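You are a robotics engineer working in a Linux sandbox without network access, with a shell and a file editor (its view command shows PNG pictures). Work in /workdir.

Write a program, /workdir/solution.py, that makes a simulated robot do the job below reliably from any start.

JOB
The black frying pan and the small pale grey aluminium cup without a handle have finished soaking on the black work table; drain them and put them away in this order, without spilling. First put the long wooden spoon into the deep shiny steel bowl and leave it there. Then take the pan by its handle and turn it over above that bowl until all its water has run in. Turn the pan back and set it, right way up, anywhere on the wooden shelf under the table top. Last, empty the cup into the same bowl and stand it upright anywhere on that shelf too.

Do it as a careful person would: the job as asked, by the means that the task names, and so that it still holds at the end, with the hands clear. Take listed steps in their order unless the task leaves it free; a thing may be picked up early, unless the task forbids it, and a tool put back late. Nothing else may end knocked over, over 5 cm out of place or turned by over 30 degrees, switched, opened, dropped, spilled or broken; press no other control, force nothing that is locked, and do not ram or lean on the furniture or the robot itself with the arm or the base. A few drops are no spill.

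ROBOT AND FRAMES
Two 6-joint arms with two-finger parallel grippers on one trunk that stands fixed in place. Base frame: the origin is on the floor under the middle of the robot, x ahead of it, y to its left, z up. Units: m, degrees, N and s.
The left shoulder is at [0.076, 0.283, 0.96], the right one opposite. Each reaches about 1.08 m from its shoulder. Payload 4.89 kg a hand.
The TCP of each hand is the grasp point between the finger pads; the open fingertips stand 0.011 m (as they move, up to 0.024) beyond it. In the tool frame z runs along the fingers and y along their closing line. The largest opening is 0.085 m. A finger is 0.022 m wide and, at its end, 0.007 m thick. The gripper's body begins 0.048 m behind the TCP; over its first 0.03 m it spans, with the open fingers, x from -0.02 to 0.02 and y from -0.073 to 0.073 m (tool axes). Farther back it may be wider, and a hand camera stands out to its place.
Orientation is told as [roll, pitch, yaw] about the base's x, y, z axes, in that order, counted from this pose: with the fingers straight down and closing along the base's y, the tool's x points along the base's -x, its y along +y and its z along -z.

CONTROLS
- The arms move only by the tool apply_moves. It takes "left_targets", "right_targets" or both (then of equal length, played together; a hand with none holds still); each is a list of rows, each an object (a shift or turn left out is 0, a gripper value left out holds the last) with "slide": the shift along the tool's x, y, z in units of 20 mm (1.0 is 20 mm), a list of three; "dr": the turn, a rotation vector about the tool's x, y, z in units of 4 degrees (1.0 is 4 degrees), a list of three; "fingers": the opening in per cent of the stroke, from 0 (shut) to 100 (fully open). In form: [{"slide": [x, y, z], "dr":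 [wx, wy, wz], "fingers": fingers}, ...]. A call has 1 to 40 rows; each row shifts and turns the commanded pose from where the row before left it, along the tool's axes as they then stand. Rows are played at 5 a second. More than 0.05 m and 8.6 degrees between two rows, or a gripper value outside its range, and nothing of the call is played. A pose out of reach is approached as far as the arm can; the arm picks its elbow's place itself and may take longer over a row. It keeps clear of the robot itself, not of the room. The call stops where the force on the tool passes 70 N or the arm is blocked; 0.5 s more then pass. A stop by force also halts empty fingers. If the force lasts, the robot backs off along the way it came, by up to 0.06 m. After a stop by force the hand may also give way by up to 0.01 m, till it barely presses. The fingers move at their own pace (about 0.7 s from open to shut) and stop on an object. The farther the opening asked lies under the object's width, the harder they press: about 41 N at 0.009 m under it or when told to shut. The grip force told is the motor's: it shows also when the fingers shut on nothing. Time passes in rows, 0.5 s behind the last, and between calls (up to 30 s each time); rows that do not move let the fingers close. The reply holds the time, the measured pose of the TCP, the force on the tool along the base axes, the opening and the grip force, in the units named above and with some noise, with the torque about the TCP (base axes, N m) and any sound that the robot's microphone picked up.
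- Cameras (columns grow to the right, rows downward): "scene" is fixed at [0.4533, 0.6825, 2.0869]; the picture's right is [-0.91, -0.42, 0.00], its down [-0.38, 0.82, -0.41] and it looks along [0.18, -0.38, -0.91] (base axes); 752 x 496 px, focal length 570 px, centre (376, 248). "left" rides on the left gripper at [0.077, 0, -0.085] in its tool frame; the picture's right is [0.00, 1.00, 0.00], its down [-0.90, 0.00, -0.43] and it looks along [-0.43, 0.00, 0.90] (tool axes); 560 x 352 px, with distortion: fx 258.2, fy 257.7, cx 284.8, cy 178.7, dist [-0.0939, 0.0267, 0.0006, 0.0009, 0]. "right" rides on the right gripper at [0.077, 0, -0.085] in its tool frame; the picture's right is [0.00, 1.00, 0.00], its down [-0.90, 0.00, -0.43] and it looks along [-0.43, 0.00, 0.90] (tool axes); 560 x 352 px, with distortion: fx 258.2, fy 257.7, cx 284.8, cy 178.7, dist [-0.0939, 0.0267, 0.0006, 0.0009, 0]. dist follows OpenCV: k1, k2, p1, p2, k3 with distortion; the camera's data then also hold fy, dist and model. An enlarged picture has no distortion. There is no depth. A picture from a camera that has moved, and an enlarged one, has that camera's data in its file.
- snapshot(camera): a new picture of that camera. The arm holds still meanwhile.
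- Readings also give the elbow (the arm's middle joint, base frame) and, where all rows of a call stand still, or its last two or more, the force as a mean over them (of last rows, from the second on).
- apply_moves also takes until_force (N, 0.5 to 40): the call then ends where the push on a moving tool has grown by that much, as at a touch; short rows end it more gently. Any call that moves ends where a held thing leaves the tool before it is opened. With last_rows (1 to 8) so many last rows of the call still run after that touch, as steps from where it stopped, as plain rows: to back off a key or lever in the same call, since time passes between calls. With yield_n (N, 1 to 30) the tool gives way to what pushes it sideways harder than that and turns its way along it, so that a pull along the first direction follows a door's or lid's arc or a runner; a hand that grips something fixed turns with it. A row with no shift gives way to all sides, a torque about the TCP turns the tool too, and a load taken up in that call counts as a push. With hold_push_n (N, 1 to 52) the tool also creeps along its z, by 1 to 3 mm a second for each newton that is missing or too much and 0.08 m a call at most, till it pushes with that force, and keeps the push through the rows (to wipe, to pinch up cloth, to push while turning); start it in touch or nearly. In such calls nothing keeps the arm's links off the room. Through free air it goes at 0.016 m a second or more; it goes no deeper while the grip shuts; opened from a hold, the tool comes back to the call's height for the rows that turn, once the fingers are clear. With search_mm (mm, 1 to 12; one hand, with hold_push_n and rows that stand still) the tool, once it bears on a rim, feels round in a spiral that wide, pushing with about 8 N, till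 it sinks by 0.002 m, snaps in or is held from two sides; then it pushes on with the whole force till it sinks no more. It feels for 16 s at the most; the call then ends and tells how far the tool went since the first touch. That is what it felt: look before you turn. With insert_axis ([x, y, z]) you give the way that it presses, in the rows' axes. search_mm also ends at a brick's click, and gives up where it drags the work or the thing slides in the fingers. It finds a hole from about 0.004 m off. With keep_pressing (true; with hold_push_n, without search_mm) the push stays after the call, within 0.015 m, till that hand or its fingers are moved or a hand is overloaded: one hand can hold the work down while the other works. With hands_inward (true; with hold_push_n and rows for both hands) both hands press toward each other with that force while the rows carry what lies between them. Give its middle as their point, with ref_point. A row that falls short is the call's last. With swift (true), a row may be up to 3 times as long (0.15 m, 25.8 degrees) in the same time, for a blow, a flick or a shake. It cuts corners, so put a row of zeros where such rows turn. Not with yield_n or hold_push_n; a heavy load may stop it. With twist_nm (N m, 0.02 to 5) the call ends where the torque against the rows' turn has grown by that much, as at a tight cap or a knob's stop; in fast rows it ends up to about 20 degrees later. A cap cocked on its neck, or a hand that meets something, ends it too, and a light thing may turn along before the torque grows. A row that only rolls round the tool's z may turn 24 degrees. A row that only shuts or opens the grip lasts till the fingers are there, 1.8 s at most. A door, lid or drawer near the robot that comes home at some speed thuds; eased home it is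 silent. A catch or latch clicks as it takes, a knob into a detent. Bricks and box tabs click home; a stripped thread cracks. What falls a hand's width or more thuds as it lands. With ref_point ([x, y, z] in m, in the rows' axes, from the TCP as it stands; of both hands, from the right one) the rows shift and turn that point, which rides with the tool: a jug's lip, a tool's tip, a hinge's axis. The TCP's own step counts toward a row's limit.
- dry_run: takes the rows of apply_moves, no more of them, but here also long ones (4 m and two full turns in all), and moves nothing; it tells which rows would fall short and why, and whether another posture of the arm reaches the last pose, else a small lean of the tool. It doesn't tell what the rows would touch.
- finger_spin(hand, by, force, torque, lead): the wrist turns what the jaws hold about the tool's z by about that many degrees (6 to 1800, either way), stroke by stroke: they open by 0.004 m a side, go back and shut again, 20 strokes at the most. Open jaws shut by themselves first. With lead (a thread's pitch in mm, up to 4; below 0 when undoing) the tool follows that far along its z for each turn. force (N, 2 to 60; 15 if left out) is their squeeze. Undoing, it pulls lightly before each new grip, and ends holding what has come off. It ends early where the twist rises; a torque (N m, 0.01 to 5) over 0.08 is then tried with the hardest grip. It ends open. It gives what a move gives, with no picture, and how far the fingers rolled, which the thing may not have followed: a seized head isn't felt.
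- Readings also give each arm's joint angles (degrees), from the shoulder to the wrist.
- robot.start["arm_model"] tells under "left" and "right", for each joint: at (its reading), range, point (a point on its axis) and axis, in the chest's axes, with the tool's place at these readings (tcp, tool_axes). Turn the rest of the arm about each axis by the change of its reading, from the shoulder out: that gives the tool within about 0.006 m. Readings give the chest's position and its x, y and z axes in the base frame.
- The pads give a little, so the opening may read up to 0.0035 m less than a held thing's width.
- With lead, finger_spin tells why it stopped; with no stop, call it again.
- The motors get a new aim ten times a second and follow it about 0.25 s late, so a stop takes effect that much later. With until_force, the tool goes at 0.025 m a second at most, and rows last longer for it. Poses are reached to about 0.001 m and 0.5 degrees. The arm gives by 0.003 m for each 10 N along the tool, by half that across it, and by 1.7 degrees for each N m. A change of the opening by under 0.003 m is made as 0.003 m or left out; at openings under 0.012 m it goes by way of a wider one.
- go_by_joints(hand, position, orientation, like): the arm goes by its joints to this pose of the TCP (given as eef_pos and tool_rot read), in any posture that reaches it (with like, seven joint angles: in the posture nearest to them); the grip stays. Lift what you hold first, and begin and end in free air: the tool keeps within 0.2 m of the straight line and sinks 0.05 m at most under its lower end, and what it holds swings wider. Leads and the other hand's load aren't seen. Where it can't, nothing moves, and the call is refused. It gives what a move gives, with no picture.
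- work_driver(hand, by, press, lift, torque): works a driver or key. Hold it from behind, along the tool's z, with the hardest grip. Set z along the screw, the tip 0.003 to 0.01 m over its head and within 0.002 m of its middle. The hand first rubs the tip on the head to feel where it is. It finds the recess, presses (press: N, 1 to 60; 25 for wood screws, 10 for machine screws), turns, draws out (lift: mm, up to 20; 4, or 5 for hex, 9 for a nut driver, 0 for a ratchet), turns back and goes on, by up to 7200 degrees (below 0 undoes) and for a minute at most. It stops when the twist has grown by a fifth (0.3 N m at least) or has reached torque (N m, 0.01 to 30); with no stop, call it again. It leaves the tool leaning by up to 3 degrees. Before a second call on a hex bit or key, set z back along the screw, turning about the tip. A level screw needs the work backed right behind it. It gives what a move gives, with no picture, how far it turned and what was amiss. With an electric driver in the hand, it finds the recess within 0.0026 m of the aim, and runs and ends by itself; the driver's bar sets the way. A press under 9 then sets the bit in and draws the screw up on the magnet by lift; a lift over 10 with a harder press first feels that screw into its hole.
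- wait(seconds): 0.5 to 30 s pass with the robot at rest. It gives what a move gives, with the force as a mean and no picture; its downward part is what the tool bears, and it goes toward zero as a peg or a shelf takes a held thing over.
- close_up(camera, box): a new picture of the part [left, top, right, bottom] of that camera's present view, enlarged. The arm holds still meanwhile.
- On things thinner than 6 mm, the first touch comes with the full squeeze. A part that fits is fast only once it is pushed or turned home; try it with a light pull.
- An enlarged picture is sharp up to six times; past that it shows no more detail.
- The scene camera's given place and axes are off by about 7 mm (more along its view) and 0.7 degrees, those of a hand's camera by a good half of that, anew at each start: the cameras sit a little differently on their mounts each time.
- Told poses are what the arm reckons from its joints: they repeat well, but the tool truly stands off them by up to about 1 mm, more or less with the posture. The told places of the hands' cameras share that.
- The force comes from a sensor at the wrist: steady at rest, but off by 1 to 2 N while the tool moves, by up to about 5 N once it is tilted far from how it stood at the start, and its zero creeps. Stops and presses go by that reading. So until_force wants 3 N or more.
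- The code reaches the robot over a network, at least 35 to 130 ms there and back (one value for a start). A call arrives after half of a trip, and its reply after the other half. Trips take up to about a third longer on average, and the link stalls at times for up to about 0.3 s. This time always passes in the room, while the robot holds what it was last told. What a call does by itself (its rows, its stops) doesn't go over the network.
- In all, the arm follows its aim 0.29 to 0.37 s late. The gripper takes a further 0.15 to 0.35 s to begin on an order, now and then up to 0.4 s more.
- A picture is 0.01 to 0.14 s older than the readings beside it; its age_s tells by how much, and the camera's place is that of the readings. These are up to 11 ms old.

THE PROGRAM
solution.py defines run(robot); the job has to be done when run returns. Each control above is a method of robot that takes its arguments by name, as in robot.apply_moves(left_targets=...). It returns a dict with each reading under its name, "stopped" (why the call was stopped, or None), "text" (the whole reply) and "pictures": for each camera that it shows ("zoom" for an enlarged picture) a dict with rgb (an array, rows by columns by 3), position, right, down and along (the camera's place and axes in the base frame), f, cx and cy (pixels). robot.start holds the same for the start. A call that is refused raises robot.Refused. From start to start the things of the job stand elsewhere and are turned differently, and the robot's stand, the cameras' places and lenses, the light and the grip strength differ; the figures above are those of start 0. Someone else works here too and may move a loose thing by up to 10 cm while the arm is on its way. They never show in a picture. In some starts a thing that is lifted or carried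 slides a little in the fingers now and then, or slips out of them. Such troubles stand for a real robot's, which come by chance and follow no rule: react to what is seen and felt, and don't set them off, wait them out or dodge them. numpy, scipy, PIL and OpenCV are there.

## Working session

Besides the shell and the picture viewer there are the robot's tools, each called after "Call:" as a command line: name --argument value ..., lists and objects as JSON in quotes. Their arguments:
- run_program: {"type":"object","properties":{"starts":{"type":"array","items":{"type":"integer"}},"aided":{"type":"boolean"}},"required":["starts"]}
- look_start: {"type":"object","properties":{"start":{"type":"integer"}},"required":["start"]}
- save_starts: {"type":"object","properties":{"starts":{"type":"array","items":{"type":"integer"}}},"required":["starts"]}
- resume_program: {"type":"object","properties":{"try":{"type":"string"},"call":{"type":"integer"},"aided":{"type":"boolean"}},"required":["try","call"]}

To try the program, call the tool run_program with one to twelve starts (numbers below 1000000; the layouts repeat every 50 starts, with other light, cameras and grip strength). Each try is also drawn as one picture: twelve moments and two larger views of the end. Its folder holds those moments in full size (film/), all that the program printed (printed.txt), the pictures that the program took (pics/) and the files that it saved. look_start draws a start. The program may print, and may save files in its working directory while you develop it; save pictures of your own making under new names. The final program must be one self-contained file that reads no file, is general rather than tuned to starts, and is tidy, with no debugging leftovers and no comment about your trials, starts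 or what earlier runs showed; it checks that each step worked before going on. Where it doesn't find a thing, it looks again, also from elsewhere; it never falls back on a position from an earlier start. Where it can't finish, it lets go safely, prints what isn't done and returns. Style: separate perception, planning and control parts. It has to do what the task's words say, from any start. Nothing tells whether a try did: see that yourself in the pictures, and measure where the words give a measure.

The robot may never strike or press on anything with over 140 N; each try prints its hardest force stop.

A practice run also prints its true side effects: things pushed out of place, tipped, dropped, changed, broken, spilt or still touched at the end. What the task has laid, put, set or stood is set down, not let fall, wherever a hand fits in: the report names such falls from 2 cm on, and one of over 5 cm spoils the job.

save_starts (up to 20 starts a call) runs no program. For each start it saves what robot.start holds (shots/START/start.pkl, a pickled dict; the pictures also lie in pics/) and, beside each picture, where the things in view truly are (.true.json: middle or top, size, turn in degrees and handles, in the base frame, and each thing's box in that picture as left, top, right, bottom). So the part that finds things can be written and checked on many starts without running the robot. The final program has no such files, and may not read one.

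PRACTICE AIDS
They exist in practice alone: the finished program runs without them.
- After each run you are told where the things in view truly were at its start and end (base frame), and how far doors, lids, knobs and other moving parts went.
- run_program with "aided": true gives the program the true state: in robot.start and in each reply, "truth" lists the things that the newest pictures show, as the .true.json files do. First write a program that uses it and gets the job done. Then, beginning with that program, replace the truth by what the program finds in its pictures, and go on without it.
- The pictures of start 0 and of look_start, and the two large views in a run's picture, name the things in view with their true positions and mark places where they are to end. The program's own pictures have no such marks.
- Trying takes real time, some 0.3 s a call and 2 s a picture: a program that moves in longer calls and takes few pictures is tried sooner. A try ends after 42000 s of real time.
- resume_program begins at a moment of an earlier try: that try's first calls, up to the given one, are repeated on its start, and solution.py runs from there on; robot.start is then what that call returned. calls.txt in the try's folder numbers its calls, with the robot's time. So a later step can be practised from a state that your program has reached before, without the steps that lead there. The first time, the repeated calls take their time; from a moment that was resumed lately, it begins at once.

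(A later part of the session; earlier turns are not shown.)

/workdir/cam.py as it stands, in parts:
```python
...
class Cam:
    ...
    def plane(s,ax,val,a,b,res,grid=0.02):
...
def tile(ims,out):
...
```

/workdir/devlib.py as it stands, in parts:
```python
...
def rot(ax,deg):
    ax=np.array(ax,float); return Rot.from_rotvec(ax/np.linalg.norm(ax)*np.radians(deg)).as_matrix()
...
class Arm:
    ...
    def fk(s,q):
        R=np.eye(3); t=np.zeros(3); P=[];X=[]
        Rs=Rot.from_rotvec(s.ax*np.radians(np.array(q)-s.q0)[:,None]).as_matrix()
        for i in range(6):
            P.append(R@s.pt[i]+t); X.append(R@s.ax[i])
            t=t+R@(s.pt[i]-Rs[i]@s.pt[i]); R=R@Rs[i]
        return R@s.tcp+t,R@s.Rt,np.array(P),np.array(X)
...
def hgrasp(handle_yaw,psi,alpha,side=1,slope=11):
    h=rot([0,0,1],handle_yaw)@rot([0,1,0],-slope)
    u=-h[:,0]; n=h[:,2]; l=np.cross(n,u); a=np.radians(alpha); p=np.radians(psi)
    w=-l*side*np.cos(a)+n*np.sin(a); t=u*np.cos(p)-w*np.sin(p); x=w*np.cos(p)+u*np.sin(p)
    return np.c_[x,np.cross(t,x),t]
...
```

View /workdir/v/m1.jpg

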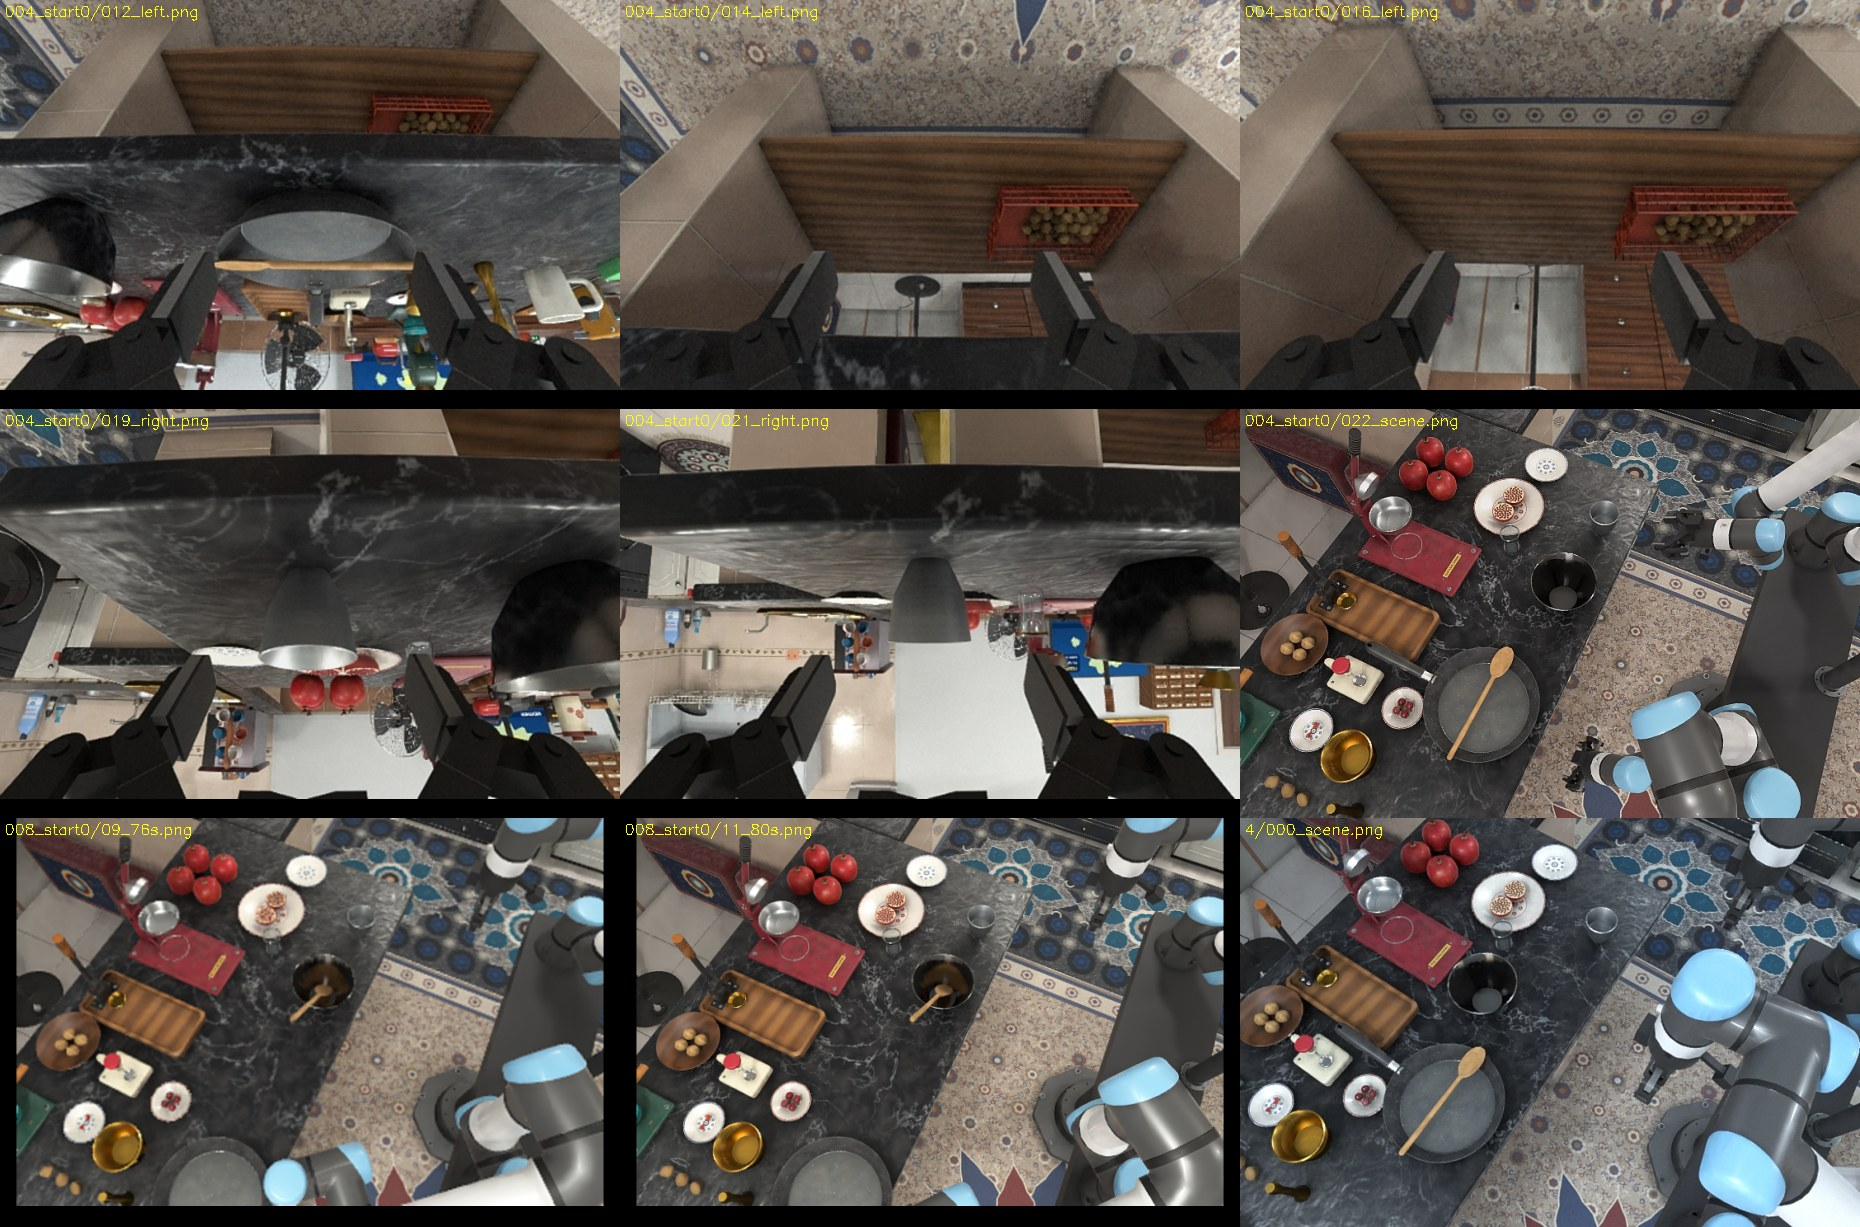

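```bash
cd /workdir; cat > /tmp/s.py <<'E'
import sys; sys.path.insert(0,'/workdir')
from cam import *
c=Cam('runs/004_start0/pics/022_scene.png')
a=c.plane(2,0.797,(0.7,-0.7),(0.5,-0.25),0.0015,0.05)
b=c.plane(2,0.0,(0.9,-0.7),(0.6,-0.3),0.002,0.05)
tile([[a,b]],'v/st.jpg')
E
python3 /tmp/s.py; python3 - <<'E'
import pickle,numpy as np
for k in (0,4,12,21,33):
    s=pickle.load(open(f'/workdir/shots/{k}/start.pkl','rb')); m=s['arm_model']['left']
    print(k,s['chest position'],s['left_eef_pos'],s['right_eef_pos'],np.round(m['point'][0],3),m['range'])
print(s.keys())
E
```

```text
0 [0.0001, -0.0002, 0.9601] [0.4526, 0.3301, 1.2786] [0.3854, -0.0373, 1.2789] [0.06 0.42 0.  ] [[-170.0, 170.0], [-95.0, 112.0], [0.0, 0.0], [2.0, 164.0], [-66.0, 273.0], [-170.0, 170.0], [-175.0, 175.0]]
4 [0.0001, 0.0, 0.9601] [0.358, 0.3107, 1.3418] [0.3838, -0.0589, 1.3248] [0.06 0.42 0.  ] [[-170.0, 170.0], [-95.0, 112.0], [0.0, 0.0], [2.0, 164.0], [-66.0, 273.0], [-170.0, 170.0], [-175.0, 175.0]]
12 [0.0, 0.0001, 0.9599] [0.3143, 0.2275, 1.3568] [0.3834, -0.0588, 1.3111] [0.06 0.42 0.  ] [[-170.0, 170.0], [-95.0, 112.0], [0.0, 0.0], [2.0, 164.0], [-66.0, 273.0], [-170.0, 170.0], [-175.0, 175.0]]
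21 [0.0, -0.0001, 0.9601] [0.393, 0.4008, 1.3082] [0.3822, -0.0656, 1.2789] [0.06 0.42 0.  ] [[-170.0, 170.0], [-95.0, 112.0], [0.0, 0.0], [2.0, 164.0], [-66.0, 273.0], [-170.0, 170.0], [-175.0, 175.0]]
33 [0.0, 0.0, 0.9601] [0.2781, 0.3843, 1.3574] [0.386, 0.0372, 1.2787] [0.06 0.42 0.  ] [[-170.0, 170.0], [-95.0, 112.0], [0.0, 0.0], [2.0, 164.0], [-66.0, 273.0], [-170.0, 170.0], [-175.0, 175.0]]
dict_keys(['stopped', 'text', 't', 'left_eef_pos', 'left_tool_rot', 'left_wrist_force', 'left_wrist_torque', 'left_opening', 'left_grasp_force', 'left_joint angles', 'left_elbow', 'right_eef_pos', 'right_tool_rot', 'right_wrist_force', 'right_wrist_torque', 'right_opening', 'right_grasp_force', 'right_joint angles', 'right_elbow', 'chest position', 'chest axes', 'pictures', 'arm_model'])
```

View /workdir/v/st.jpg

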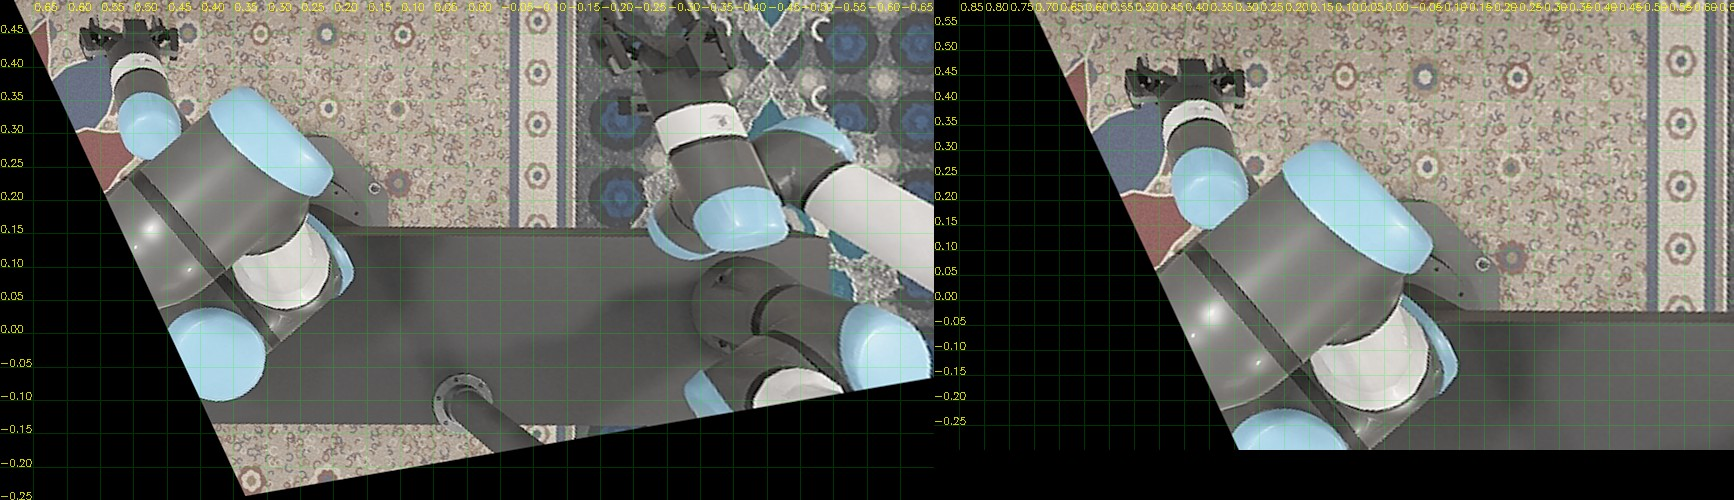

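```bash
mkdir -p /workdir/src; cd /workdir; cat > dev/plan0.py <<'E'
exec(open('/workdir/devlib.py').read())
Z=np.array([0,0,1.])
B=np.array([0.06,0.42,0.96]); UP,FO,LAT,WR,TL=0.425,0.3922,0.1333,0.0997,0.242
LIM=np.array([[-170,170],[-95,112],[2,164],[-66,273],[-170,170],[-175,175.]])
def dot(a,b): return (a*b).sum(-1)
def ik(P,R,sg=1):
    P=np.asarray(P,float).reshape(-1,3); R=np.asarray(R).reshape(-1,3,3); tz=R[:,:,2]; tx=R[:,:,0]
    W=P-TL*tz; D=W-B; rho=np.hypot(D[:,0],D[:,1]); ph=np.arctan2(D[:,1],D[:,0])+np.arcsin(np.clip(LAT/rho,-1,1))
    r=np.c_[np.cos(ph),np.sin(ph),0*ph]; e=np.cross(Z,r)
    c6=-dot(tz,e); s6=sg*np.sqrt(np.maximum(1-c6**2,1e-9)); a5=np.cross(e,-(tz+e*c6[:,None])/s6[:,None])
    be=np.arctan2(dot(a5,r),a5[:,2]); u=dot(D,r)-WR*np.sin(be); v=D[:,2]-WR*np.cos(be)
    c4=(u*u+v*v-UP**2-FO**2)/(2*UP*FO); q4=np.arccos(np.clip(c4,-1,1))
    q2=np.arctan2(u,v)-np.arctan2(FO*np.sin(q4),UP+FO*np.cos(q4))
    q5=np.degrees(q2+q4+np.pi/2-be); q5=(q5+76)%360-76
    q7=np.arctan2(dot(np.cross(-a5,tx),-tz),dot(-a5,tx))
    Q=np.c_[np.degrees(-ph),np.degrees(q2),np.degrees(q4),q5,np.degrees(np.arctan2(s6,c6)),np.degrees(q7)]
    el=B+UP*(r*np.sin(q2)[:,None]+Z*np.cos(q2)[:,None]); p4=W-WR*a5; p3=p4+(LAT-0.007)*e
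    def seg(a,b,rad,n): return [(a+(b-a)*k,rad) for k in np.linspace(0,1,n)]
    T=lambda v:P+R@np.array(v,float)
    L={'upper':seg(B-0.138*e,el-0.138*e,0.055,9),'elbow':seg(el-0.16*e,el+0.01*e,0.06,5),'fore':seg(el,p3,0.042,10),
       'wrist':seg(p3+0.02*e,p4,0.042,4)+seg(p4-0.02*a5,W,0.042,4),
       'hand':seg(W-0.02*tz,T([0,0,-0.1]),0.042,6)+[(T([0.075,0,-0.097]),0.035)]+seg(T([0,-0.053,-0.066]),T([0,0.053,-0.066]),0.022,5)}
    return Q,{k:(np.stack([a for a,_ in v],1),np.array([r_ for _,r_ in v])) for k,v in L.items()}
def boxd(pts,lo,hi):
    d=np.maximum(np.array(lo)-pts,pts-np.array(hi)); return np.linalg.norm(np.maximum(d,0),axis=-1)+np.minimum(d.max(-1),0)
def world(off):
    w={'table':([0.57,-0.3,0.888],[1.4,1.5,0.928]),'shelf':([0.73,0.12,0.39],[1.27,1.06,0.425]),'legR':([0.66,-0.05,0],[1.3,0.12,0.89]),'legL':([0.66,1.06,0],[1.3,1.25,0.89]),'crate':([0.85,0.68,0.42],[1.15,1.05,0.53]),
       'press':([1.05,0.08,0.9],[1.3,0.3,1.35]),'glass':([0.85,0.03,0.9],[0.91,0.09,1.02])}
    w={k:(np.array(a)+[0,off,0],np.array(b)+[0,off,0]) for k,(a,b) in w.items()}
    w['stand']=([-0.14,-0.52,0.76],[0.15,0.52,0.8]); w['ped']=([-0.1,-0.1,0],[0.1,0.1,0.8])
    return w
def panpts():
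    a=np.linspace(0,2*np.pi,24,endpoint=False); c=np.c_[np.cos(a),np.sin(a),0*a]
    return np.vstack([0.14*c,0.1*c-[0,0,0.046],[[0.2,0,0.005],[0.26,0,0.02],[0.316,0,0.03]]])
def check(P,R,off,sg=1,held=None,skip=()):
    Q,L=ik(P,R,sg); w=world(off); out={}
    out['lim']=np.minimum(Q-LIM[:,0],LIM[:,1]-Q).min()
    def mm(a,b): return (np.linalg.norm(a[0][:,:,None]-b[0][:,None],axis=-1)-a[1][:,None]-b[1]).min()
    env=min(((boxd(p,*b)-r).min(),k+'/'+n) for k,(p,r) in L.items() for n,b in w.items() if not(k=='upper' and n=='stand'))
    base=(np.broadcast_to(np.array([B,B-[0,0,0.08],B-[0,0,0.14]]),(len(Q),3,3)),np.array([0.065,0.065,0.075]))
    me=min((mm(L[a],L[b] if b!='base' else base),a+'/'+b) for a,b in(('hand','fore'),('hand','upper'),('wrist','upper'),('hand','base'),('wrist','base')))
    out['env']=env; out['self']=me
    if held is not None:
        H=(held,np.zeros(held.shape[1]))
        out['held']=min([(boxd(held,*b).min(),n) for n,b in w.items() if n not in skip]+[(mm(H,L[k]),k) for k in('fore','upper','wrist','elbow')]+[(mm(H,base),'base')])
    return Q,out
def fmt(o): return ' '.join(f'{k}={v:.0f}' if k=='lim' else f'{k}={v[0]:.3f}({v[1]})' for k,v in o.items())
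def pan2tcp(C,M,psi,al,r=0.185):
    S=hgrasp(0,psi,al,-1,12); g=np.array([r,0,0.003])-0.005*S[:,2]
    C=np.array(C); M=np.array(M)
    return C+M@g,M@S,C[:,None]+np.einsum('nij,kj->nki',M,panpts())
E
cat > /tmp/k2.py <<'E'
exec(open('/workdir/dev/plan0.py').read())
st=pickle.load(open('/workdir/shots/0/start.pkl','rb')); A=Arm(st,'left')
for q in ([-30,20,110,170,40,-120],[10,60,80,100,-70,30]):
    p,R,_,_=A.fk(q); print(ik(p,R,np.sign(q[4]))[0].round(1))
for al in (28,):
  for off in (0,0.2):
    for hy in (-120,-135,-150,-165):
      for cx,cy in ((0.68,0.74),):
        P,R,H=pan2tcp([[cx,cy+off,0.976]],[rot(Z,hy)],39,al)
        for sg in(1,-1):
            Q,o=check(P,R,off,sg,H,('table',)); print('grasp',off,hy,sg,Q[0].round(),fmt(o))
for bx,by in ((0.65,0.12),(0.8,0.45)):
  for hy in (-140,-160,-180,-200,-220):
    th=np.array([0,30,60,90,120,150]); M=np.array([rot(Z,hy)@rot([1,0,0],-t) for t in th]); C=np.array([bx,by,1.09])-M@[0,0.14,0]
    P,R,H=pan2tcp(C,M,39,28); Q,o=check(P,R,0 if by<0.3 else 0.2,1,H); print('pour',bx,by,hy,fmt(o)); print(Q[[0,2,4,5]].round())
E
python3 /tmp/k2.py
```

```text
[[ -29.9   20.   109.9  170.    40.1 -119.9]]
[[ 10.1  60.   79.9  99.9 -70.   29.9]]
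grasp 0 -120 1 [ -37.   16.  143.  221.   76. -112.] lim=21 env=0.055(hand/table) self=0.054(hand/fore) held=0.121(wrist)
grasp 0 -120 -1 [-37.   2. 119.   4. -76.  68.] lim=45 env=0.055(hand/table) self=0.074(hand/fore) held=0.124(wrist)
grasp 0 -135 1 [ -56.   11.  147.  211.   47. -133.] lim=17 env=0.091(hand/table) self=0.055(hand/fore) held=0.115(wrist)
grasp 0 -135 -1 [-56.   3. 121.  -5. -47.  47.] lim=43 env=0.091(hand/table) self=0.067(hand/fore) held=0.124(wrist)
grasp 0 -150 1 [ -69.    4.  144.  171.   29. -169.] lim=6 env=0.115(hand/table) self=0.064(hand/fore) held=0.102(wrist)
grasp 0 -150 -1 [-69.  15. 113. -29. -29.  11.] lim=37 env=0.115(hand/table) self=0.054(hand/fore) held=0.124(wrist)
grasp 0 -165 1 [-74.   4. 129. 118.  28. 148.] lim=27 env=0.125(hand/table) self=0.064(hand/fore) held=0.108(wrist)
grasp 0 -165 -1 [-74.  30. 101. -63. -28. -32.] lim=3 env=0.125(hand/table) self=0.032(hand/fore) held=0.124(wrist)
grasp 0.2 -120 1 [ -59.   23.  129.  209.   57. -124.] lim=35 env=0.055(hand/table) self=0.058(hand/fore) held=0.118(wrist)
grasp 0.2 -120 -1 [-59.  16. 104.  -3. -57.  56.] lim=60 env=0.055(hand/table) self=0.069(hand/fore) held=0.124(wrist)
grasp 0.2 -135 1 [ -71.   21.  127.  189.   37. -147.] lim=28 env=0.091(hand/table) self=0.064(hand/fore) held=0.108(wrist)
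grasp 0.2 -135 -1 [-71.  23.  96. -19. -37.  33.] lim=47 env=0.091(hand/table) self=0.059(hand/fore) held=0.124(wrist)
grasp 0.2 -150 1 [-77.  19. 118. 146.  27. 175.] lim=0 env=0.115(hand/table) self=0.064(hand/fore) held=0.102(wrist)
grasp 0.2 -150 -1 [-77.  38.  82. -52. -27.  -5.] lim=14 env=0.115(hand/table) self=0.039(hand/fore) held=0.124(wrist)
grasp 0.2 -165 1 [-80.  24.  99.  99.  30. 138.] lim=37 env=0.125(hand/table) self=0.064(hand/fore) held=0.113(wrist)
grasp 0.2 -165 -1 [-80.  52.  65. 272. -30. -42.] lim=1 env=0.125(hand/table) self=0.027(hand/fore) held=0.124(wrist)
pour 0.65 0.12 -140 lim=-2 env=0.147(hand/table) self=-0.037(hand/fore) held=0.002(fore)
[[ 44.  -4. 136. 186. 129. -80.]
 [ 46.  10.  78.  82. 135. -80.]
 [ 48.  63.   0.  -5. 137. -76.]
 [ 48.  74.   0. -26. 137. -75.]]
pour 0.65 0.12 -160 lim=-2 env=0.162(hand/table) self=-0.035(hand/fore) held=-0.007(fore)
[[   9.  -25.  151.  189.   82. -109.]
 [  41.   -7.  101.  113.  132. -115.]
 [  52.   41.   38.   20.  151.  -88.]
 [  53.   72.    0.  -32.  151.  -70.]]
pour 0.65 0.12 -180 lim=4 env=0.188(upper/ped) self=-0.018(hand/fore) held=0.061(fore)
[[ -29.  -35.  150.  152.   34. -152.]
 [  26.  -20.  115.  135.  114. -152.]
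 [  53.   13.   86.   73.  164. -124.]
 [  57.   42.   56.  -20.  166.  -54.]]
pour 0.65 0.12 -200 lim=-0 env=0.149(hand/table) self=-0.038(hand/fore) held=-0.008(wrist)
[[-35. -18. 130. 105.  27. 157.]
 [  2. -27. 120. 138.  83. 175.]
 [ 49.   1. 118. 167. 157. 159.]
 [ 56.  33. 100. 258. 169.  64.]]
pour 0.65 0.12 -220 lim=24 env=0.129(hand/table) self=0.026(hand/fore) held=0.033(fore)
[[-31.   6. 103.  75.  33. 127.]
 [-16. -22. 115. 128.  59. 145.]
 [ 31. -14. 134. 192. 123. 130.]
 [ 43.  15. 134. 249. 138.  91.]]
pour 0.8 0.45 -140 lim=-2 env=0.125(hand/glass) self=-0.034(hand/fore) held=0.000(fore)
[[ -30.  -12.  143.  191.   65. -118.]
 [   5.   -3.  100.  128.  125. -134.]
 [  21.   37.   47.   40.  159. -104.]
 [  23.   72.    0.  -38.  160.  -63.]]
pour 0.8 0.45 -160 lim=-7 env=0.144(hand/table) self=-0.065(hand/fore) held=-0.005(fore)
[[ -51.  -10.  136.  161.   33. -155.]
 [ -12.  -12.  110.  142.  102. -165.]
 [  20.   14.   96.  134.  164. -174.]
 [  24.   52.   53.  280.  174.   14.]]
pour 0.8 0.45 -180 lim=8 env=0.078(wrist/table) self=0.013(hand/fore) held=0.014(fore)
[[-55.   3. 113. 110.  27. 159.]
 [-30. -13. 111. 141.  75. 167.]
 [ 11.   5. 116. 186. 142. 140.]
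 [ 18.  30. 109. 243. 153.  86.]]
pour 0.8 0.45 -200 lim=26 env=0.129(hand/table) self=0.049(hand/fore) held=0.078(press)
[[-51.  23.  80.  69.  33. 126.]
 [-41.  -5. 102. 129.  56. 140.]
 [-11.  -8. 129. 196. 102. 123.]
 [ -1.  16. 134. 247. 114.  96.]]
pour 0.8 0.45 -220 lim=22 env=0.129(hand/table) self=0.036(hand/fore) held=0.033(press)
[[-46.  52.  31.  34.  43. 109.]
 [-44.   9.  84. 107.  47. 113.]
 [-38. -10. 131. 193.  57. 110.]
 [-35.  10. 142. 250.  60. 102.]]
```

```bash
cd /workdir; cat > /tmp/k3.py <<'E'
exec(open('/workdir/dev/plan0.py').read())
for off in (0,0.2):
  for cy in (0.3,0.4,0.5):
    for hy in (-140,-160,-180,-200,-220,-240):
      for sg in (1,-1):
        P,R,H=pan2tcp([[0.86,cy+off,0.476+dz] for dz in (0,0.03)],[rot(Z,hy)]*2,39,28)
        Q,o=check(P,R,off,sg,H,('shelf',))
        if o['lim']>0 and o['env'][0]>0: print(off,cy,hy,sg,Q[0].round(),fmt(o))
E
python3 /tmp/k3.py
```

```text
0 0.3 -140 1 [ 14.  99.  78. 240. 104. -98.] lim=13 env=0.025(hand/legR) self=0.053(hand/fore) held=0.013(legR)
0 0.3 -140 -1 [  14.   77.   86.   45. -104.   82.] lim=35 env=0.009(fore/table) self=0.075(hand/fore) held=0.013(legR)
0 0.3 -160 1 [  -3.   99.   89.  250.   71. -115.] lim=13 env=0.020(elbow/table) self=0.039(hand/fore) held=0.041(legR)
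0 0.3 -160 -1 [ -3.  75.  98.  55. -71.  65.] lim=37 env=0.035(fore/table) self=0.073(hand/fore) held=0.041(legR)
0 0.3 -180 -1 [-20.  78.  91.  35. -41.  39.] lim=34 env=0.043(fore/table) self=0.066(hand/fore) held=0.040(legR)
0 0.3 -200 1 [-29.  88.  94. 187.  27. 171.] lim=4 env=0.016(elbow/table) self=0.064(hand/fore) held=0.041(legR)
0 0.3 -200 -1 [-29.  92.  60. -23. -27.  -9.] lim=20 env=0.003(elbow/table) self=0.056(hand/fore) held=0.041(legR)
0 0.3 -220 1 [-31.  83.  78. 127.  33. 127.] lim=29 env=0.021(hand/shelf) self=0.064(hand/fore) held=0.041(legR)
0 0.3 -240 1 [-29.  93.  40.  83.  45. 106.] lim=19 env=0.002(elbow/table) self=0.067(hand/fore) held=0.040(legR)
0 0.4 -140 1 [   1.   99.   84.  247.   93. -103.] lim=13 env=0.027(elbow/table) self=0.047(hand/fore) held=0.088(legR)
0 0.4 -140 -1 [  1.  76.  93.  52. -93.  77.] lim=36 env=0.019(fore/table) self=0.077(hand/fore) held=0.088(legR)
0 0.4 -160 -1 [-17.  76.  99.  53. -59.  58.] lim=36 env=0.058(fore/table) self=0.070(hand/fore) held=0.124(wrist)
0 0.4 -180 1 [ -32.   95.   95.  224.   33. -156.] lim=17 env=0.006(elbow/table) self=0.045(hand/fore) held=0.105(wrist)
0 0.4 -180 -1 [-32.  81.  84.  19. -33.  24.] lim=31 env=0.059(elbow/table) self=0.064(hand/fore) held=0.124(wrist)
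0 0.4 -200 1 [-38.  84.  92. 164.  28. 151.] lim=24 env=0.049(elbow/table) self=0.064(hand/fore) held=0.107(wrist)
0 0.4 -200 -1 [-38.  99.  46. -47. -28. -29.] lim=13 env=0.018(elbow/table) self=0.042(hand/fore) held=0.124(wrist)
0 0.4 -220 1 [-38.  84.  69. 111.  37. 117.] lim=28 env=0.021(hand/shelf) self=0.065(hand/fore) held=0.120(wrist)
0 0.4 -240 1 [-35. 102.  19.  67.  50. 101.] lim=10 env=0.013(elbow/table) self=0.068(hand/fore) held=0.124(wrist)
0 0.5 -140 1 [ -12.   99.   87.  249.   81. -109.] lim=13 env=0.003(elbow/table) self=0.042(hand/fore) held=0.041(crate)
0 0.5 -140 -1 [-12.  75.  97.  55. -81.  71.] lim=37 env=0.039(fore/table) self=0.076(hand/fore) held=0.041(crate)
0 0.5 -160 1 [ -30.   99.   92.  244.   48. -132.] lim=13 env=0.003(elbow/table) self=0.035(hand/fore) held=0.041(crate)
0 0.5 -160 -1 [-30.  77.  96.  45. -48.  48.] lim=35 env=0.087(fore/table) self=0.067(hand/fore) held=0.041(crate)
0 0.5 -180 1 [ -42.   92.   95.  205.   28. -174.] lim=1 env=0.029(elbow/table) self=0.056(hand/fore) held=0.040(crate)
0 0.5 -180 -1 [-42.  86.  72.  -3. -28.   6.] lim=26 env=0.045(elbow/table) self=0.064(hand/fore) held=0.040(crate)
0 0.5 -200 1 [-46.  82.  85. 142.  30. 136.] lim=30 env=0.065(hand/shelf) self=0.064(hand/fore) held=0.041(crate)
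0 0.5 -220 1 [-44.  88.  55.  96.  41. 110.] lim=24 env=0.021(hand/shelf) self=0.066(hand/fore) held=0.041(crate)
0.2 0.3 -140 1 [ -12.   99.   87.  249.   81. -109.] lim=13 env=0.003(elbow/table) self=0.042(hand/fore) held=0.013(legR)
0.2 0.3 -140 -1 [-12.  75.  97.  55. -81.  71.] lim=37 env=0.025(hand/legR) self=0.076(hand/fore) held=0.013(legR)
0.2 0.3 -160 1 [ -30.   99.   92.  244.   48. -132.] lim=13 env=0.003(elbow/table) self=0.035(hand/fore) held=0.041(legR)
0.2 0.3 -160 -1 [-30.  77.  96.  45. -48.  48.] lim=35 env=0.087(fore/table) self=0.067(hand/fore) held=0.041(legR)
0.2 0.3 -180 1 [ -42.   92.   95.  205.   28. -174.] lim=1 env=0.029(elbow/table) self=0.056(hand/fore) held=0.040(legR)
0.2 0.3 -180 -1 [-42.  86.  72.  -3. -28.   6.] lim=26 env=0.045(elbow/table) self=0.064(hand/fore) held=0.040(legR)
0.2 0.3 -200 1 [-46.  82.  85. 142.  30. 136.] lim=30 env=0.065(hand/shelf) self=0.064(hand/fore) held=0.041(legR)
0.2 0.3 -220 1 [-44.  88.  55.  96.  41. 110.] lim=24 env=0.021(hand/shelf) self=0.066(hand/fore) held=0.041(legR)
0.2 0.4 -140 -1 [-25.  76.  96.  53. -69.  64.] lim=36 env=0.068(fore/table) self=0.073(hand/fore) held=0.088(legR)
0.2 0.4 -160 1 [ -41.   97.   91.  233.   40. -142.] lim=15 env=0.025(elbow/table) self=0.039(hand/fore) held=0.111(wrist)
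0.2 0.4 -160 -1 [-41.  79.  88.  32. -40.  38.] lim=33 env=0.086(elbow/table) self=0.066(hand/fore) held=0.124(wrist)
0.2 0.4 -180 1 [-50.  88.  92. 183.  27. 169.] lim=6 env=0.064(elbow/table) self=0.064(hand/fore) held=0.102(wrist)
0.2 0.4 -180 -1 [-50.  94.  55. -28. -27. -11.] lim=18 env=0.054(elbow/table) self=0.054(hand/fore) held=0.124(wrist)
0.2 0.4 -200 1 [-52.  83.  74. 123.  33. 126.] lim=29 env=0.065(hand/shelf) self=0.065(hand/fore) held=0.117(wrist)
0.2 0.4 -220 1 [-50.  96.  33.  78.  45. 105.] lim=16 env=0.021(hand/shelf) self=0.067(hand/fore) held=0.124(wrist)
0.2 0.5 -140 1 [ -36.   99.   85.  242.   59. -122.] lim=13 env=0.014(elbow/table) self=0.038(hand/fore) held=0.041(crate)
0.2 0.5 -140 -1 [-36.  77.  91.  46. -59.  58.] lim=35 env=0.084(hand/shelf) self=0.070(hand/fore) held=0.041(crate)
0.2 0.5 -160 1 [ -50.   95.   87.  219.   34. -153.] lim=17 env=0.054(elbow/table) self=0.049(hand/fore) held=0.041(crate)
0.2 0.5 -160 -1 [-50.  83.  75.  14. -34.  27.] lim=29 env=0.083(elbow/table) self=0.065(hand/fore) held=0.041(crate)
0.2 0.5 -180 1 [-56.  86.  84. 161.  27. 155.] lim=20 env=0.094(elbow/table) self=0.064(hand/fore) held=0.040(crate)
0.2 0.5 -180 -1 [-56. 105.  29. -55. -27. -25.] lim=7 env=0.083(elbow/table) self=0.037(hand/fore) held=0.040(crate)
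0.2 0.5 -200 1 [-57.  88.  57. 105.  36. 119.] lim=24 env=0.065(hand/shelf) self=0.065(hand/fore) held=0.041(crate)
```

```bash
cd /workdir; cat > src/a_head.py <<'E'
"""Put the spoon into the bowl, drain the pan and the cup into it and stand both on the shelf.

The left arm does the work; the right hand only holds its camera over the table.
Parts: geometry, perception, planning, control, and the job that joins them.
Poses are 4 x 4 matrices in the base frame; lengths are in m and angles in degrees.
"""
from dataclasses import dataclass
from itertools import product

import cv2
import numpy as np
from scipy.interpolate import BSpline
from scipy.ndimage import gaussian_filter1d, map_coordinates
from scipy.optimize import least_squares
from scipy.spatial.transform import Rotation

# Measures of the furniture and of the things. A vessel's frame lies in the middle of its rim, z up,
# the pan's x along its handle. The spoon's frame lies at the tip of its head, x along its shaft.
TABLE_TOP, TABLE_THICKNESS, SHELF_TOP = 0.928, 0.04, 0.425
SPOON_LENGTH, SPOON_RADIUS = 0.299, 0.006
HANDLE_END, HANDLE_SLOPE = 0.316, 12.0


@dataclass(frozen=True)
class Vessel:
    name: str
    radius: float
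    foot_radius: float
    height: float


PAN = Vessel('pan', 0.140, 0.100, 0.048)
BOWL = Vessel('bowl', 0.085, 0.035, 0.101)
CUP = Vessel('cup', 0.041, 0.020, 0.080)


class Trouble(Exception):
    """A step that can't be done."""


# ================================================================================================
# Geometry
# ================================================================================================
X, Y, Z = np.eye(3)
FINGERS_DOWN = np.diag([-1.0, 1.0, -1.0, 1.0])
inverse = np.linalg.inv


def shift(x=0.0, y=0.0, z=0.0):
    """Pose of a shift; arrays give arrays of poses."""
    offset = np.stack(np.broadcast_arrays(x, y, z), -1)
    pose = np.tile(np.eye(4), offset.shape[:-1] + (1, 1))
    pose[..., :3, 3] = offset
    return pose


def turn(axis, degrees):
    """Pose of a turn about a unit axis; an array of angles gives an array of poses."""
    return spin(np.multiply.outer(np.radians(degrees), axis))


def spin(rotation_vector):
    pose = np.tile(np.eye(4), np.shape(rotation_vector)[:-1] + (1, 1))
    pose[..., :3, :3] = Rotation.from_rotvec(rotation_vector).as_matrix()
    return pose


def place(pose):
    return pose[..., :3, 3]


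def heading(pose):
    return np.degrees(np.arctan2(pose[..., 1, 0], pose[..., 0, 0]))


def moved(pose, offset):
    """The pose shifted along the base axes."""
    return shift(*offset) @ pose


def carry_points(poses, points):
    return points @ np.swapaxes(poses[..., :3, :3], -1, -2) + poses[..., None, :3, 3]


def ring(radius, z=0.0, count=24):
    angle = np.linspace(0, 2 * np.pi, count, endpoint=False)
    return np.c_[radius * np.cos(angle), radius * np.sin(angle), np.full(count, z)]


def steps(poses):
    """Shifts and rotation vectors (degrees) from each pose to the next, in the axes of the former."""
    change = inverse(poses[:-1]) @ poses[1:]
    return place(change), np.degrees(Rotation.from_matrix(change[:, :3, :3]).as_rotvec())


def difference(a, b):
    """Distance and angle between two poses."""
    return tuple(np.linalg.norm(part) for part in steps(np.array([a, b])))


def straight(start, end):
    """Path from one pose to another. A path maps fractions from 0 to 1 to poses."""
    turn_by = Rotation.from_matrix(end[:3, :3] @ start[:3, :3].T).as_rotvec()

    def path(fractions):
        poses = spin(np.outer(fractions, turn_by)) @ start
        poses[:, :3, 3] = place(start) + np.outer(fractions, place(end) - place(start))
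        return poses
    return path


def curve(corners):
    """Function of fractions that runs from the first row to the last and rounds the rows between."""
    degree = min(2, len(corners) - 1)
    knots = np.r_[[0.0] * degree, np.linspace(0, 1, len(corners) - degree + 1), [1.0] * degree]
    return BSpline(knots, np.array(corners, float), degree)


def level_path(corners, grip):
    """Path of the tool that keeps a gripped thing level along corners of (x, y, z, heading)."""
    line = curve(corners)

    def path(fractions):
        x, y, z, angle = line(fractions).T
        return shift(x, y, z) @ turn(Z, angle) @ grip
    return path


def sampled(path, count=12):
    return path(np.linspace(0, 1, count))


E
cat > src/c_model.py <<'E'
# ================================================================================================
# Planning: the arm and the room
# ================================================================================================
def dot(a, b):
    return (a * b).sum(-1)


def beads(start, end, radius, count):
    """Spheres (middle, radius) that fill a link."""
    return [(start + (end - start) * k, radius) for k in np.linspace(0, 1, count)]


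def sphere_gap(a, b):
    distance = np.linalg.norm(a[0][:, :, None] - b[0][:, None], axis=-1)
    return (distance - a[1][:, None] - b[1]).min()


class ArmModel:
    """Closed-form kinematics of one arm (elbow up, wrist not flipped) and its links as spheres."""
    JOINTS = [0, 1, 3, 4, 5, 6]

    def __init__(self, start, side):
        model = start['arm_model'][side]
        points = np.array(model['point'])[self.JOINTS]
        axes = np.array(model['axis'])[self.JOINTS]
        self.limits = np.array(model['range'])[self.JOINTS]
        self.base = points[0] + start['chest position']
        flat = points - np.outer((points - points[0]) @ axes[1], axes[1])
        self.upper, self.fore = np.linalg.norm(np.diff(flat[1:4], axis=0), axis=1)
        self.aside = (points[0] - points[4]) @ axes[1]
        self.wrist = (points[5] - points[4]) @ axes[4]
        self.hand = np.linalg.norm(points[4] + self.wrist * axes[4] - model['tcp'])

    def frames(self, joints):
        """The arm plane's normal, the elbow, the forearm's end in the wrist's plane, and the wrist's axis."""
        pan, lift, bend, pitch = np.radians(joints[:, :4]).T
        ahead = np.c_[np.cos(pan), -np.sin(pan), 0 * pan]

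        def leaning(angle):
            return ahead * np.sin(angle)[:, None] + Z * np.cos(angle)[:, None]
        normal = np.cross(Z, ahead)
        elbow = self.base + self.upper * leaning(lift)
        joint = elbow + self.fore * leaning(lift + bend) - self.aside * normal
        return normal, elbow, joint, leaning(lift + bend - pitch + np.pi / 2)

    def tool_poses(self, joints):
        normal, _, joint, axis = self.frames(joints)
        swing, roll = np.radians(joints[:, 4:5]), np.radians(joints[:, 5:6])
        along = -normal * np.cos(swing) - np.cross(axis, normal) * np.sin(swing)
        across = -axis * np.cos(roll) + np.cross(along, axis) * np.sin(roll)
        poses = shift(*(joint + self.wrist * axis + self.hand * along).T)
        poses[:, :3, :3] = np.stack([across, np.cross(along, across), along], -1)
        return poses

    def joints(self, poses):
        """Joint angles for an array of tool poses; a pose out of reach gets a straight elbow."""
        along, across = poses[:, :3, 2], poses[:, :3, 0]
        reach = place(poses) - self.hand * along - self.base
        azimuth = np.arctan2(reach[:, 1], reach[:, 0])
        azimuth += np.arcsin(np.minimum(self.aside / np.hypot(reach[:, 0], reach[:, 1]), 1))
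        ahead = np.c_[np.cos(azimuth), np.sin(azimuth), 0 * azimuth]
        normal = np.cross(Z, ahead)
        swing = np.arccos(np.clip(-dot(along, normal), -1, 1))
        axis = np.cross(along, normal) / np.maximum(np.sin(swing), 1e-6)[:, None]
        out, up = dot(reach - self.wrist * axis, ahead), reach[:, 2] - self.wrist * axis[:, 2]
        cosine = (out ** 2 + up ** 2 - self.upper ** 2 - self.fore ** 2) / (2 * self.upper * self.fore)
        bend = np.arccos(np.clip(cosine, -1, 1))
        lift = np.arctan2(out, up) - np.arctan2(self.fore * np.sin(bend), self.upper + self.fore * np.cos(bend))
        pitch = lift + bend + np.pi / 2 - np.arctan2(dot(axis, ahead), axis[:, 2])
        roll = np.arctan2(dot(np.cross(axis, across), along), -dot(axis, across))
        joints = np.degrees(np.c_[-azimuth, lift, bend, pitch, swing, roll])
        middle = self.limits.mean(1)
        joints[0] = (joints[0] - middle + 180) % 360 - 180 + middle
        return np.degrees(np.unwrap(np.radians(joints), axis=0))

    def joint_path(self, *poses):
        """Path of the tool while the joints turn evenly; it rounds the poses between the ends."""
        line = curve([self.joints(pose[None])[0] for pose in poses])
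        return lambda fractions: self.tool_poses(line(fractions))

    def links(self, joints, poses):
        normal, elbow, joint, axis = self.frames(joints)
        fore_end, centre = joint + self.aside * normal, joint + self.wrist * axis
        base = np.broadcast_to(self.base, elbow.shape)

        def tool(*point):
            return carry_points(poses, np.array([point]))[:, 0]
        links = {
            'base': beads(base, base - 0.14 * Z, 0.07, 3),
            'upper': beads(base - 0.138 * normal, elbow - 0.138 * normal, 0.055, 9)
            + beads(elbow - 0.16 * normal, elbow + 0.01 * normal, 0.06, 5),
            'fore': beads(elbow, fore_end, 0.042, 10),
            'wrist': beads(fore_end + 0.02 * normal, joint, 0.042, 4) + beads(joint - 0.02 * axis, centre, 0.042, 4),
            'hand': beads(tool(0, 0, -self.hand - 0.02), tool(0, 0, -0.1), 0.042, 6)
            + beads(tool(0, -0.05, -0.066), tool(0, 0.05, -0.066), 0.022, 5) + [(tool(0.075, 0, -0.097), 0.035)],
        }
        return {name: (np.stack([s[0] for s in spheres], 1), np.array([s[1] for s in spheres]))
                for name, spheres in links.items()}


def box(low, high):
    """Obstacles are functions that give the distance of points from them."""
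    def distance(points):
        out = np.maximum(np.array(low) - points, points - np.array(high))
        return np.linalg.norm(np.maximum(out, 0), axis=-1) + np.minimum(out.max(-1), 0)
    return distance


def drum(rim, radius):
    """An upright cylinder that ends at the given middle of its rim."""
    def distance(points):
        out = np.stack([np.linalg.norm(points[..., :2] - rim[:2], axis=-1) - radius,
                        np.maximum(points[..., 2] - rim[2], rim[2] - 0.1 - points[..., 2])], -1)
        return np.linalg.norm(np.maximum(out, 0), axis=-1) + np.minimum(out.max(-1), 0)
    return distance


def rod(start, end, radius):
    def distance(points):
        part = np.clip((points - start) @ (end - start) / np.sum((end - start) ** 2), 0, 1)
        return np.linalg.norm(points - start - part[..., None] * (end - start), axis=-1) - radius
    return distance


def outline(vessel):
    """Points on the outside of a vessel, in its frame."""
    middle = (vessel.radius + vessel.foot_radius) / 2
    points = [ring(vessel.radius), ring(middle + 0.005, -vessel.height / 2), ring(vessel.foot_radius, -vessel.height),
              ring(vessel.foot_radius / 2, -vessel.height, 8)]
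    if vessel is PAN:
        points.append([handle_point(reach) for reach in np.linspace(0.17, HANDLE_END, 5)])
    return np.vstack(points)


def handle_point(reach):
    """Point on the handle's axis at this distance from the pan's middle, in the pan's frame."""
    return np.array([reach, 0, 0.003 + (reach - 0.185) * np.tan(np.radians(HANDLE_SLOPE))])


class Room:
    """What is known to stand about, and how much room a motion of the arm leaves."""
    METRES_PER_DEGREE = 0.002

    def __init__(self, arm):
        self.arm = arm
        self.obstacles = {'stand': box([-0.14, -0.52, 0.0], [0.15, 0.52, 0.8])}

    def add_table(self, edge):
        """Only the front strip counts as free: low things stand behind it, and tall ones farther back."""
        self.obstacles['table'] = box([edge, -2, TABLE_TOP - TABLE_THICKNESS], [2, 2, TABLE_TOP])
        self.obstacles['low things'] = box([edge + 0.28, -2, TABLE_TOP], [2, 2, TABLE_TOP + 0.09])
        self.obstacles['tall things'] = box([edge + 0.49, -2, TABLE_TOP], [2, 2, TABLE_TOP + 0.45])

    def add_shelf(self, shelf):
        self.obstacles['shelf'] = box([shelf.front, -2, 0], [2, 2, SHELF_TOP])
        self.obstacles['right leg'] = box([shelf.front - 0.08, -2, 0], [2, shelf.right, TABLE_TOP - 0.01])
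        self.obstacles['left leg'] = box([shelf.front - 0.08, shelf.left, 0], [2, 2, TABLE_TOP - 0.01])
        for number, (low, high) in enumerate(shelf.taken):
            self.obstacles[f'shelf thing {number}'] = box([*low, SHELF_TOP], [*high, SHELF_TOP + 0.15])

    def add_vessel(self, vessel, pose):
        body = drum(place(pose), vessel.radius)
        handle = rod(*carry_points(pose, np.array([handle_point(PAN.radius), handle_point(HANDLE_END)])), 0.015)
        self.obstacles[vessel.name] = (lambda p: np.minimum(body(p), handle(p))) if vessel is PAN else body

    def add_spoon(self, pose):
        self.obstacles['spoon'] = rod(place(pose), place(pose @ shift(SPOON_LENGTH)), SPOON_RADIUS)

    def margins(self, poses, load=None, ignore=(), load_ignores=()):
        """Room left by the joints, the links and the load (points in the tool's frame) along tool poses."""
        joints = self.arm.joints(poses)
        links = self.arm.links(joints, poses)
        to_limit = np.minimum(joints - self.arm.limits[:, 0], self.arm.limits[:, 1] - joints).min()
        to_singular = (90 - np.abs(joints[:, 4] - 90)).min() - 8
        result = {'joints': min(to_limit, to_singular) * self.METRES_PER_DEGREE}
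        for a, b in (('hand', 'fore'), ('hand', 'upper'), ('hand', 'base'), ('wrist', 'upper'), ('wrist', 'base')):
            result[f'{a}/{b}'] = sphere_gap(links[a], links[b])
        points, radii = (np.concatenate([links[name][k] for name in ('upper', 'fore', 'wrist', 'hand')], -1 - (k == 0))
                         for k in (0, 1))
        obstacles = {name: distance for name, distance in self.obstacles.items() if name not in ignore}
        for name, distance in obstacles.items():
            result[f'arm/{name}'] = (distance(points) - radii).min()
        if load is not None:
            points = carry_points(poses, load)
            for name in obstacles.keys() - set(load_ignores):
                result[f'load/{name}'] = obstacles[name](points).min()
            for name in ('base', 'upper', 'fore'):
                result[f'load/{name}'] = sphere_gap((points[:, ::3], np.zeros(len(load[::3]))), links[name])
        return result

    def margin(self, poses, load=None, ignore=(), load_ignores=()):
        return min(self.margins(poses, load, ignore, load_ignores).values())


E
cat > /tmp/t1.py <<'E'
import pickle,time
exec(open('/workdir/src/a_head.py').read()); exec(open('/workdir/src/c_model.py').read())
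for k in (0,4,33):
  st=pickle.load(open(f'/workdir/shots/{k}/start.pkl','rb'))
  for side in('left','right'):
    A=ArmModel(st,side); q=np.array(st[side+'_joint angles'])[A.JOINTS]
    T=A.tool_poses(q[None]); print(np.round([A.upper,A.fore,A.aside,A.wrist,A.hand],4),A.base.round(3),place(T).round(4),st[side+'_eef_pos'],(A.joints(T)-q).round(3), A.limits.tolist() if k==0 else '')
q=np.array([[-30,20,110,170,40,-120.]]); print(A.joints(A.tool_poses(q)))
E
python3 /tmp/t1.py
```

```text
[0.425  0.392  0.134  0.1    0.2421] [0.06 0.42 0.96] [[0.4528 0.3304 1.2787]] [0.4526, 0.3301, 1.2786] [[0. 0. 0. 0. 0. 0.]] [[-170.0, 170.0], [-95.0, 112.0], [2.0, 164.0], [-66.0, 273.0], [-170.0, 170.0], [-175.0, 175.0]]
[ 0.425   0.3919 -0.134  -0.1     0.2421] [ 0.06 -0.42  0.96] [[ 0.3707 -0.4692  1.2793]] [0.3854, -0.0373, 1.2789] [[-0.  0.  0.  0.  0. -0.]] [[-170.0, 170.0], [-95.0, 112.0], [2.0, 164.0], [-66.0, 273.0], [-170.0, 170.0], [-175.0, 175.0]]
[0.425  0.3919 0.134  0.1    0.242 ] [0.06 0.42 0.96] [[0.3579 0.3109 1.3423]] [0.358, 0.3107, 1.3418] [[-0. -0.  0.  0.  0. -0.]] 
[ 0.425  0.392 -0.134 -0.1    0.242] [ 0.06 -0.42  0.96] [[ 0.3569 -0.448   1.3249]] [0.3838, -0.0589, 1.3248] [[-0. -0.  0.  0.  0.  0.]] 
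[0.425  0.392  0.134  0.1    0.2421] [0.06 0.42 0.96] [[0.2785 0.3844 1.3576]] [0.2781, 0.3843, 1.3574] [[ 0. -0.  0. -0.  0.  0.]] 
[ 0.425   0.392  -0.134  -0.1     0.2421] [ 0.06 -0.42  0.96] [[ 0.409  -0.5434  1.279 ]] [0.386, 0.0372, 1.2787] [[ 0. -0.  0.  0.  0. -0.]] 
[[ -30.   20.  110.  170.   40. -120.]]
```

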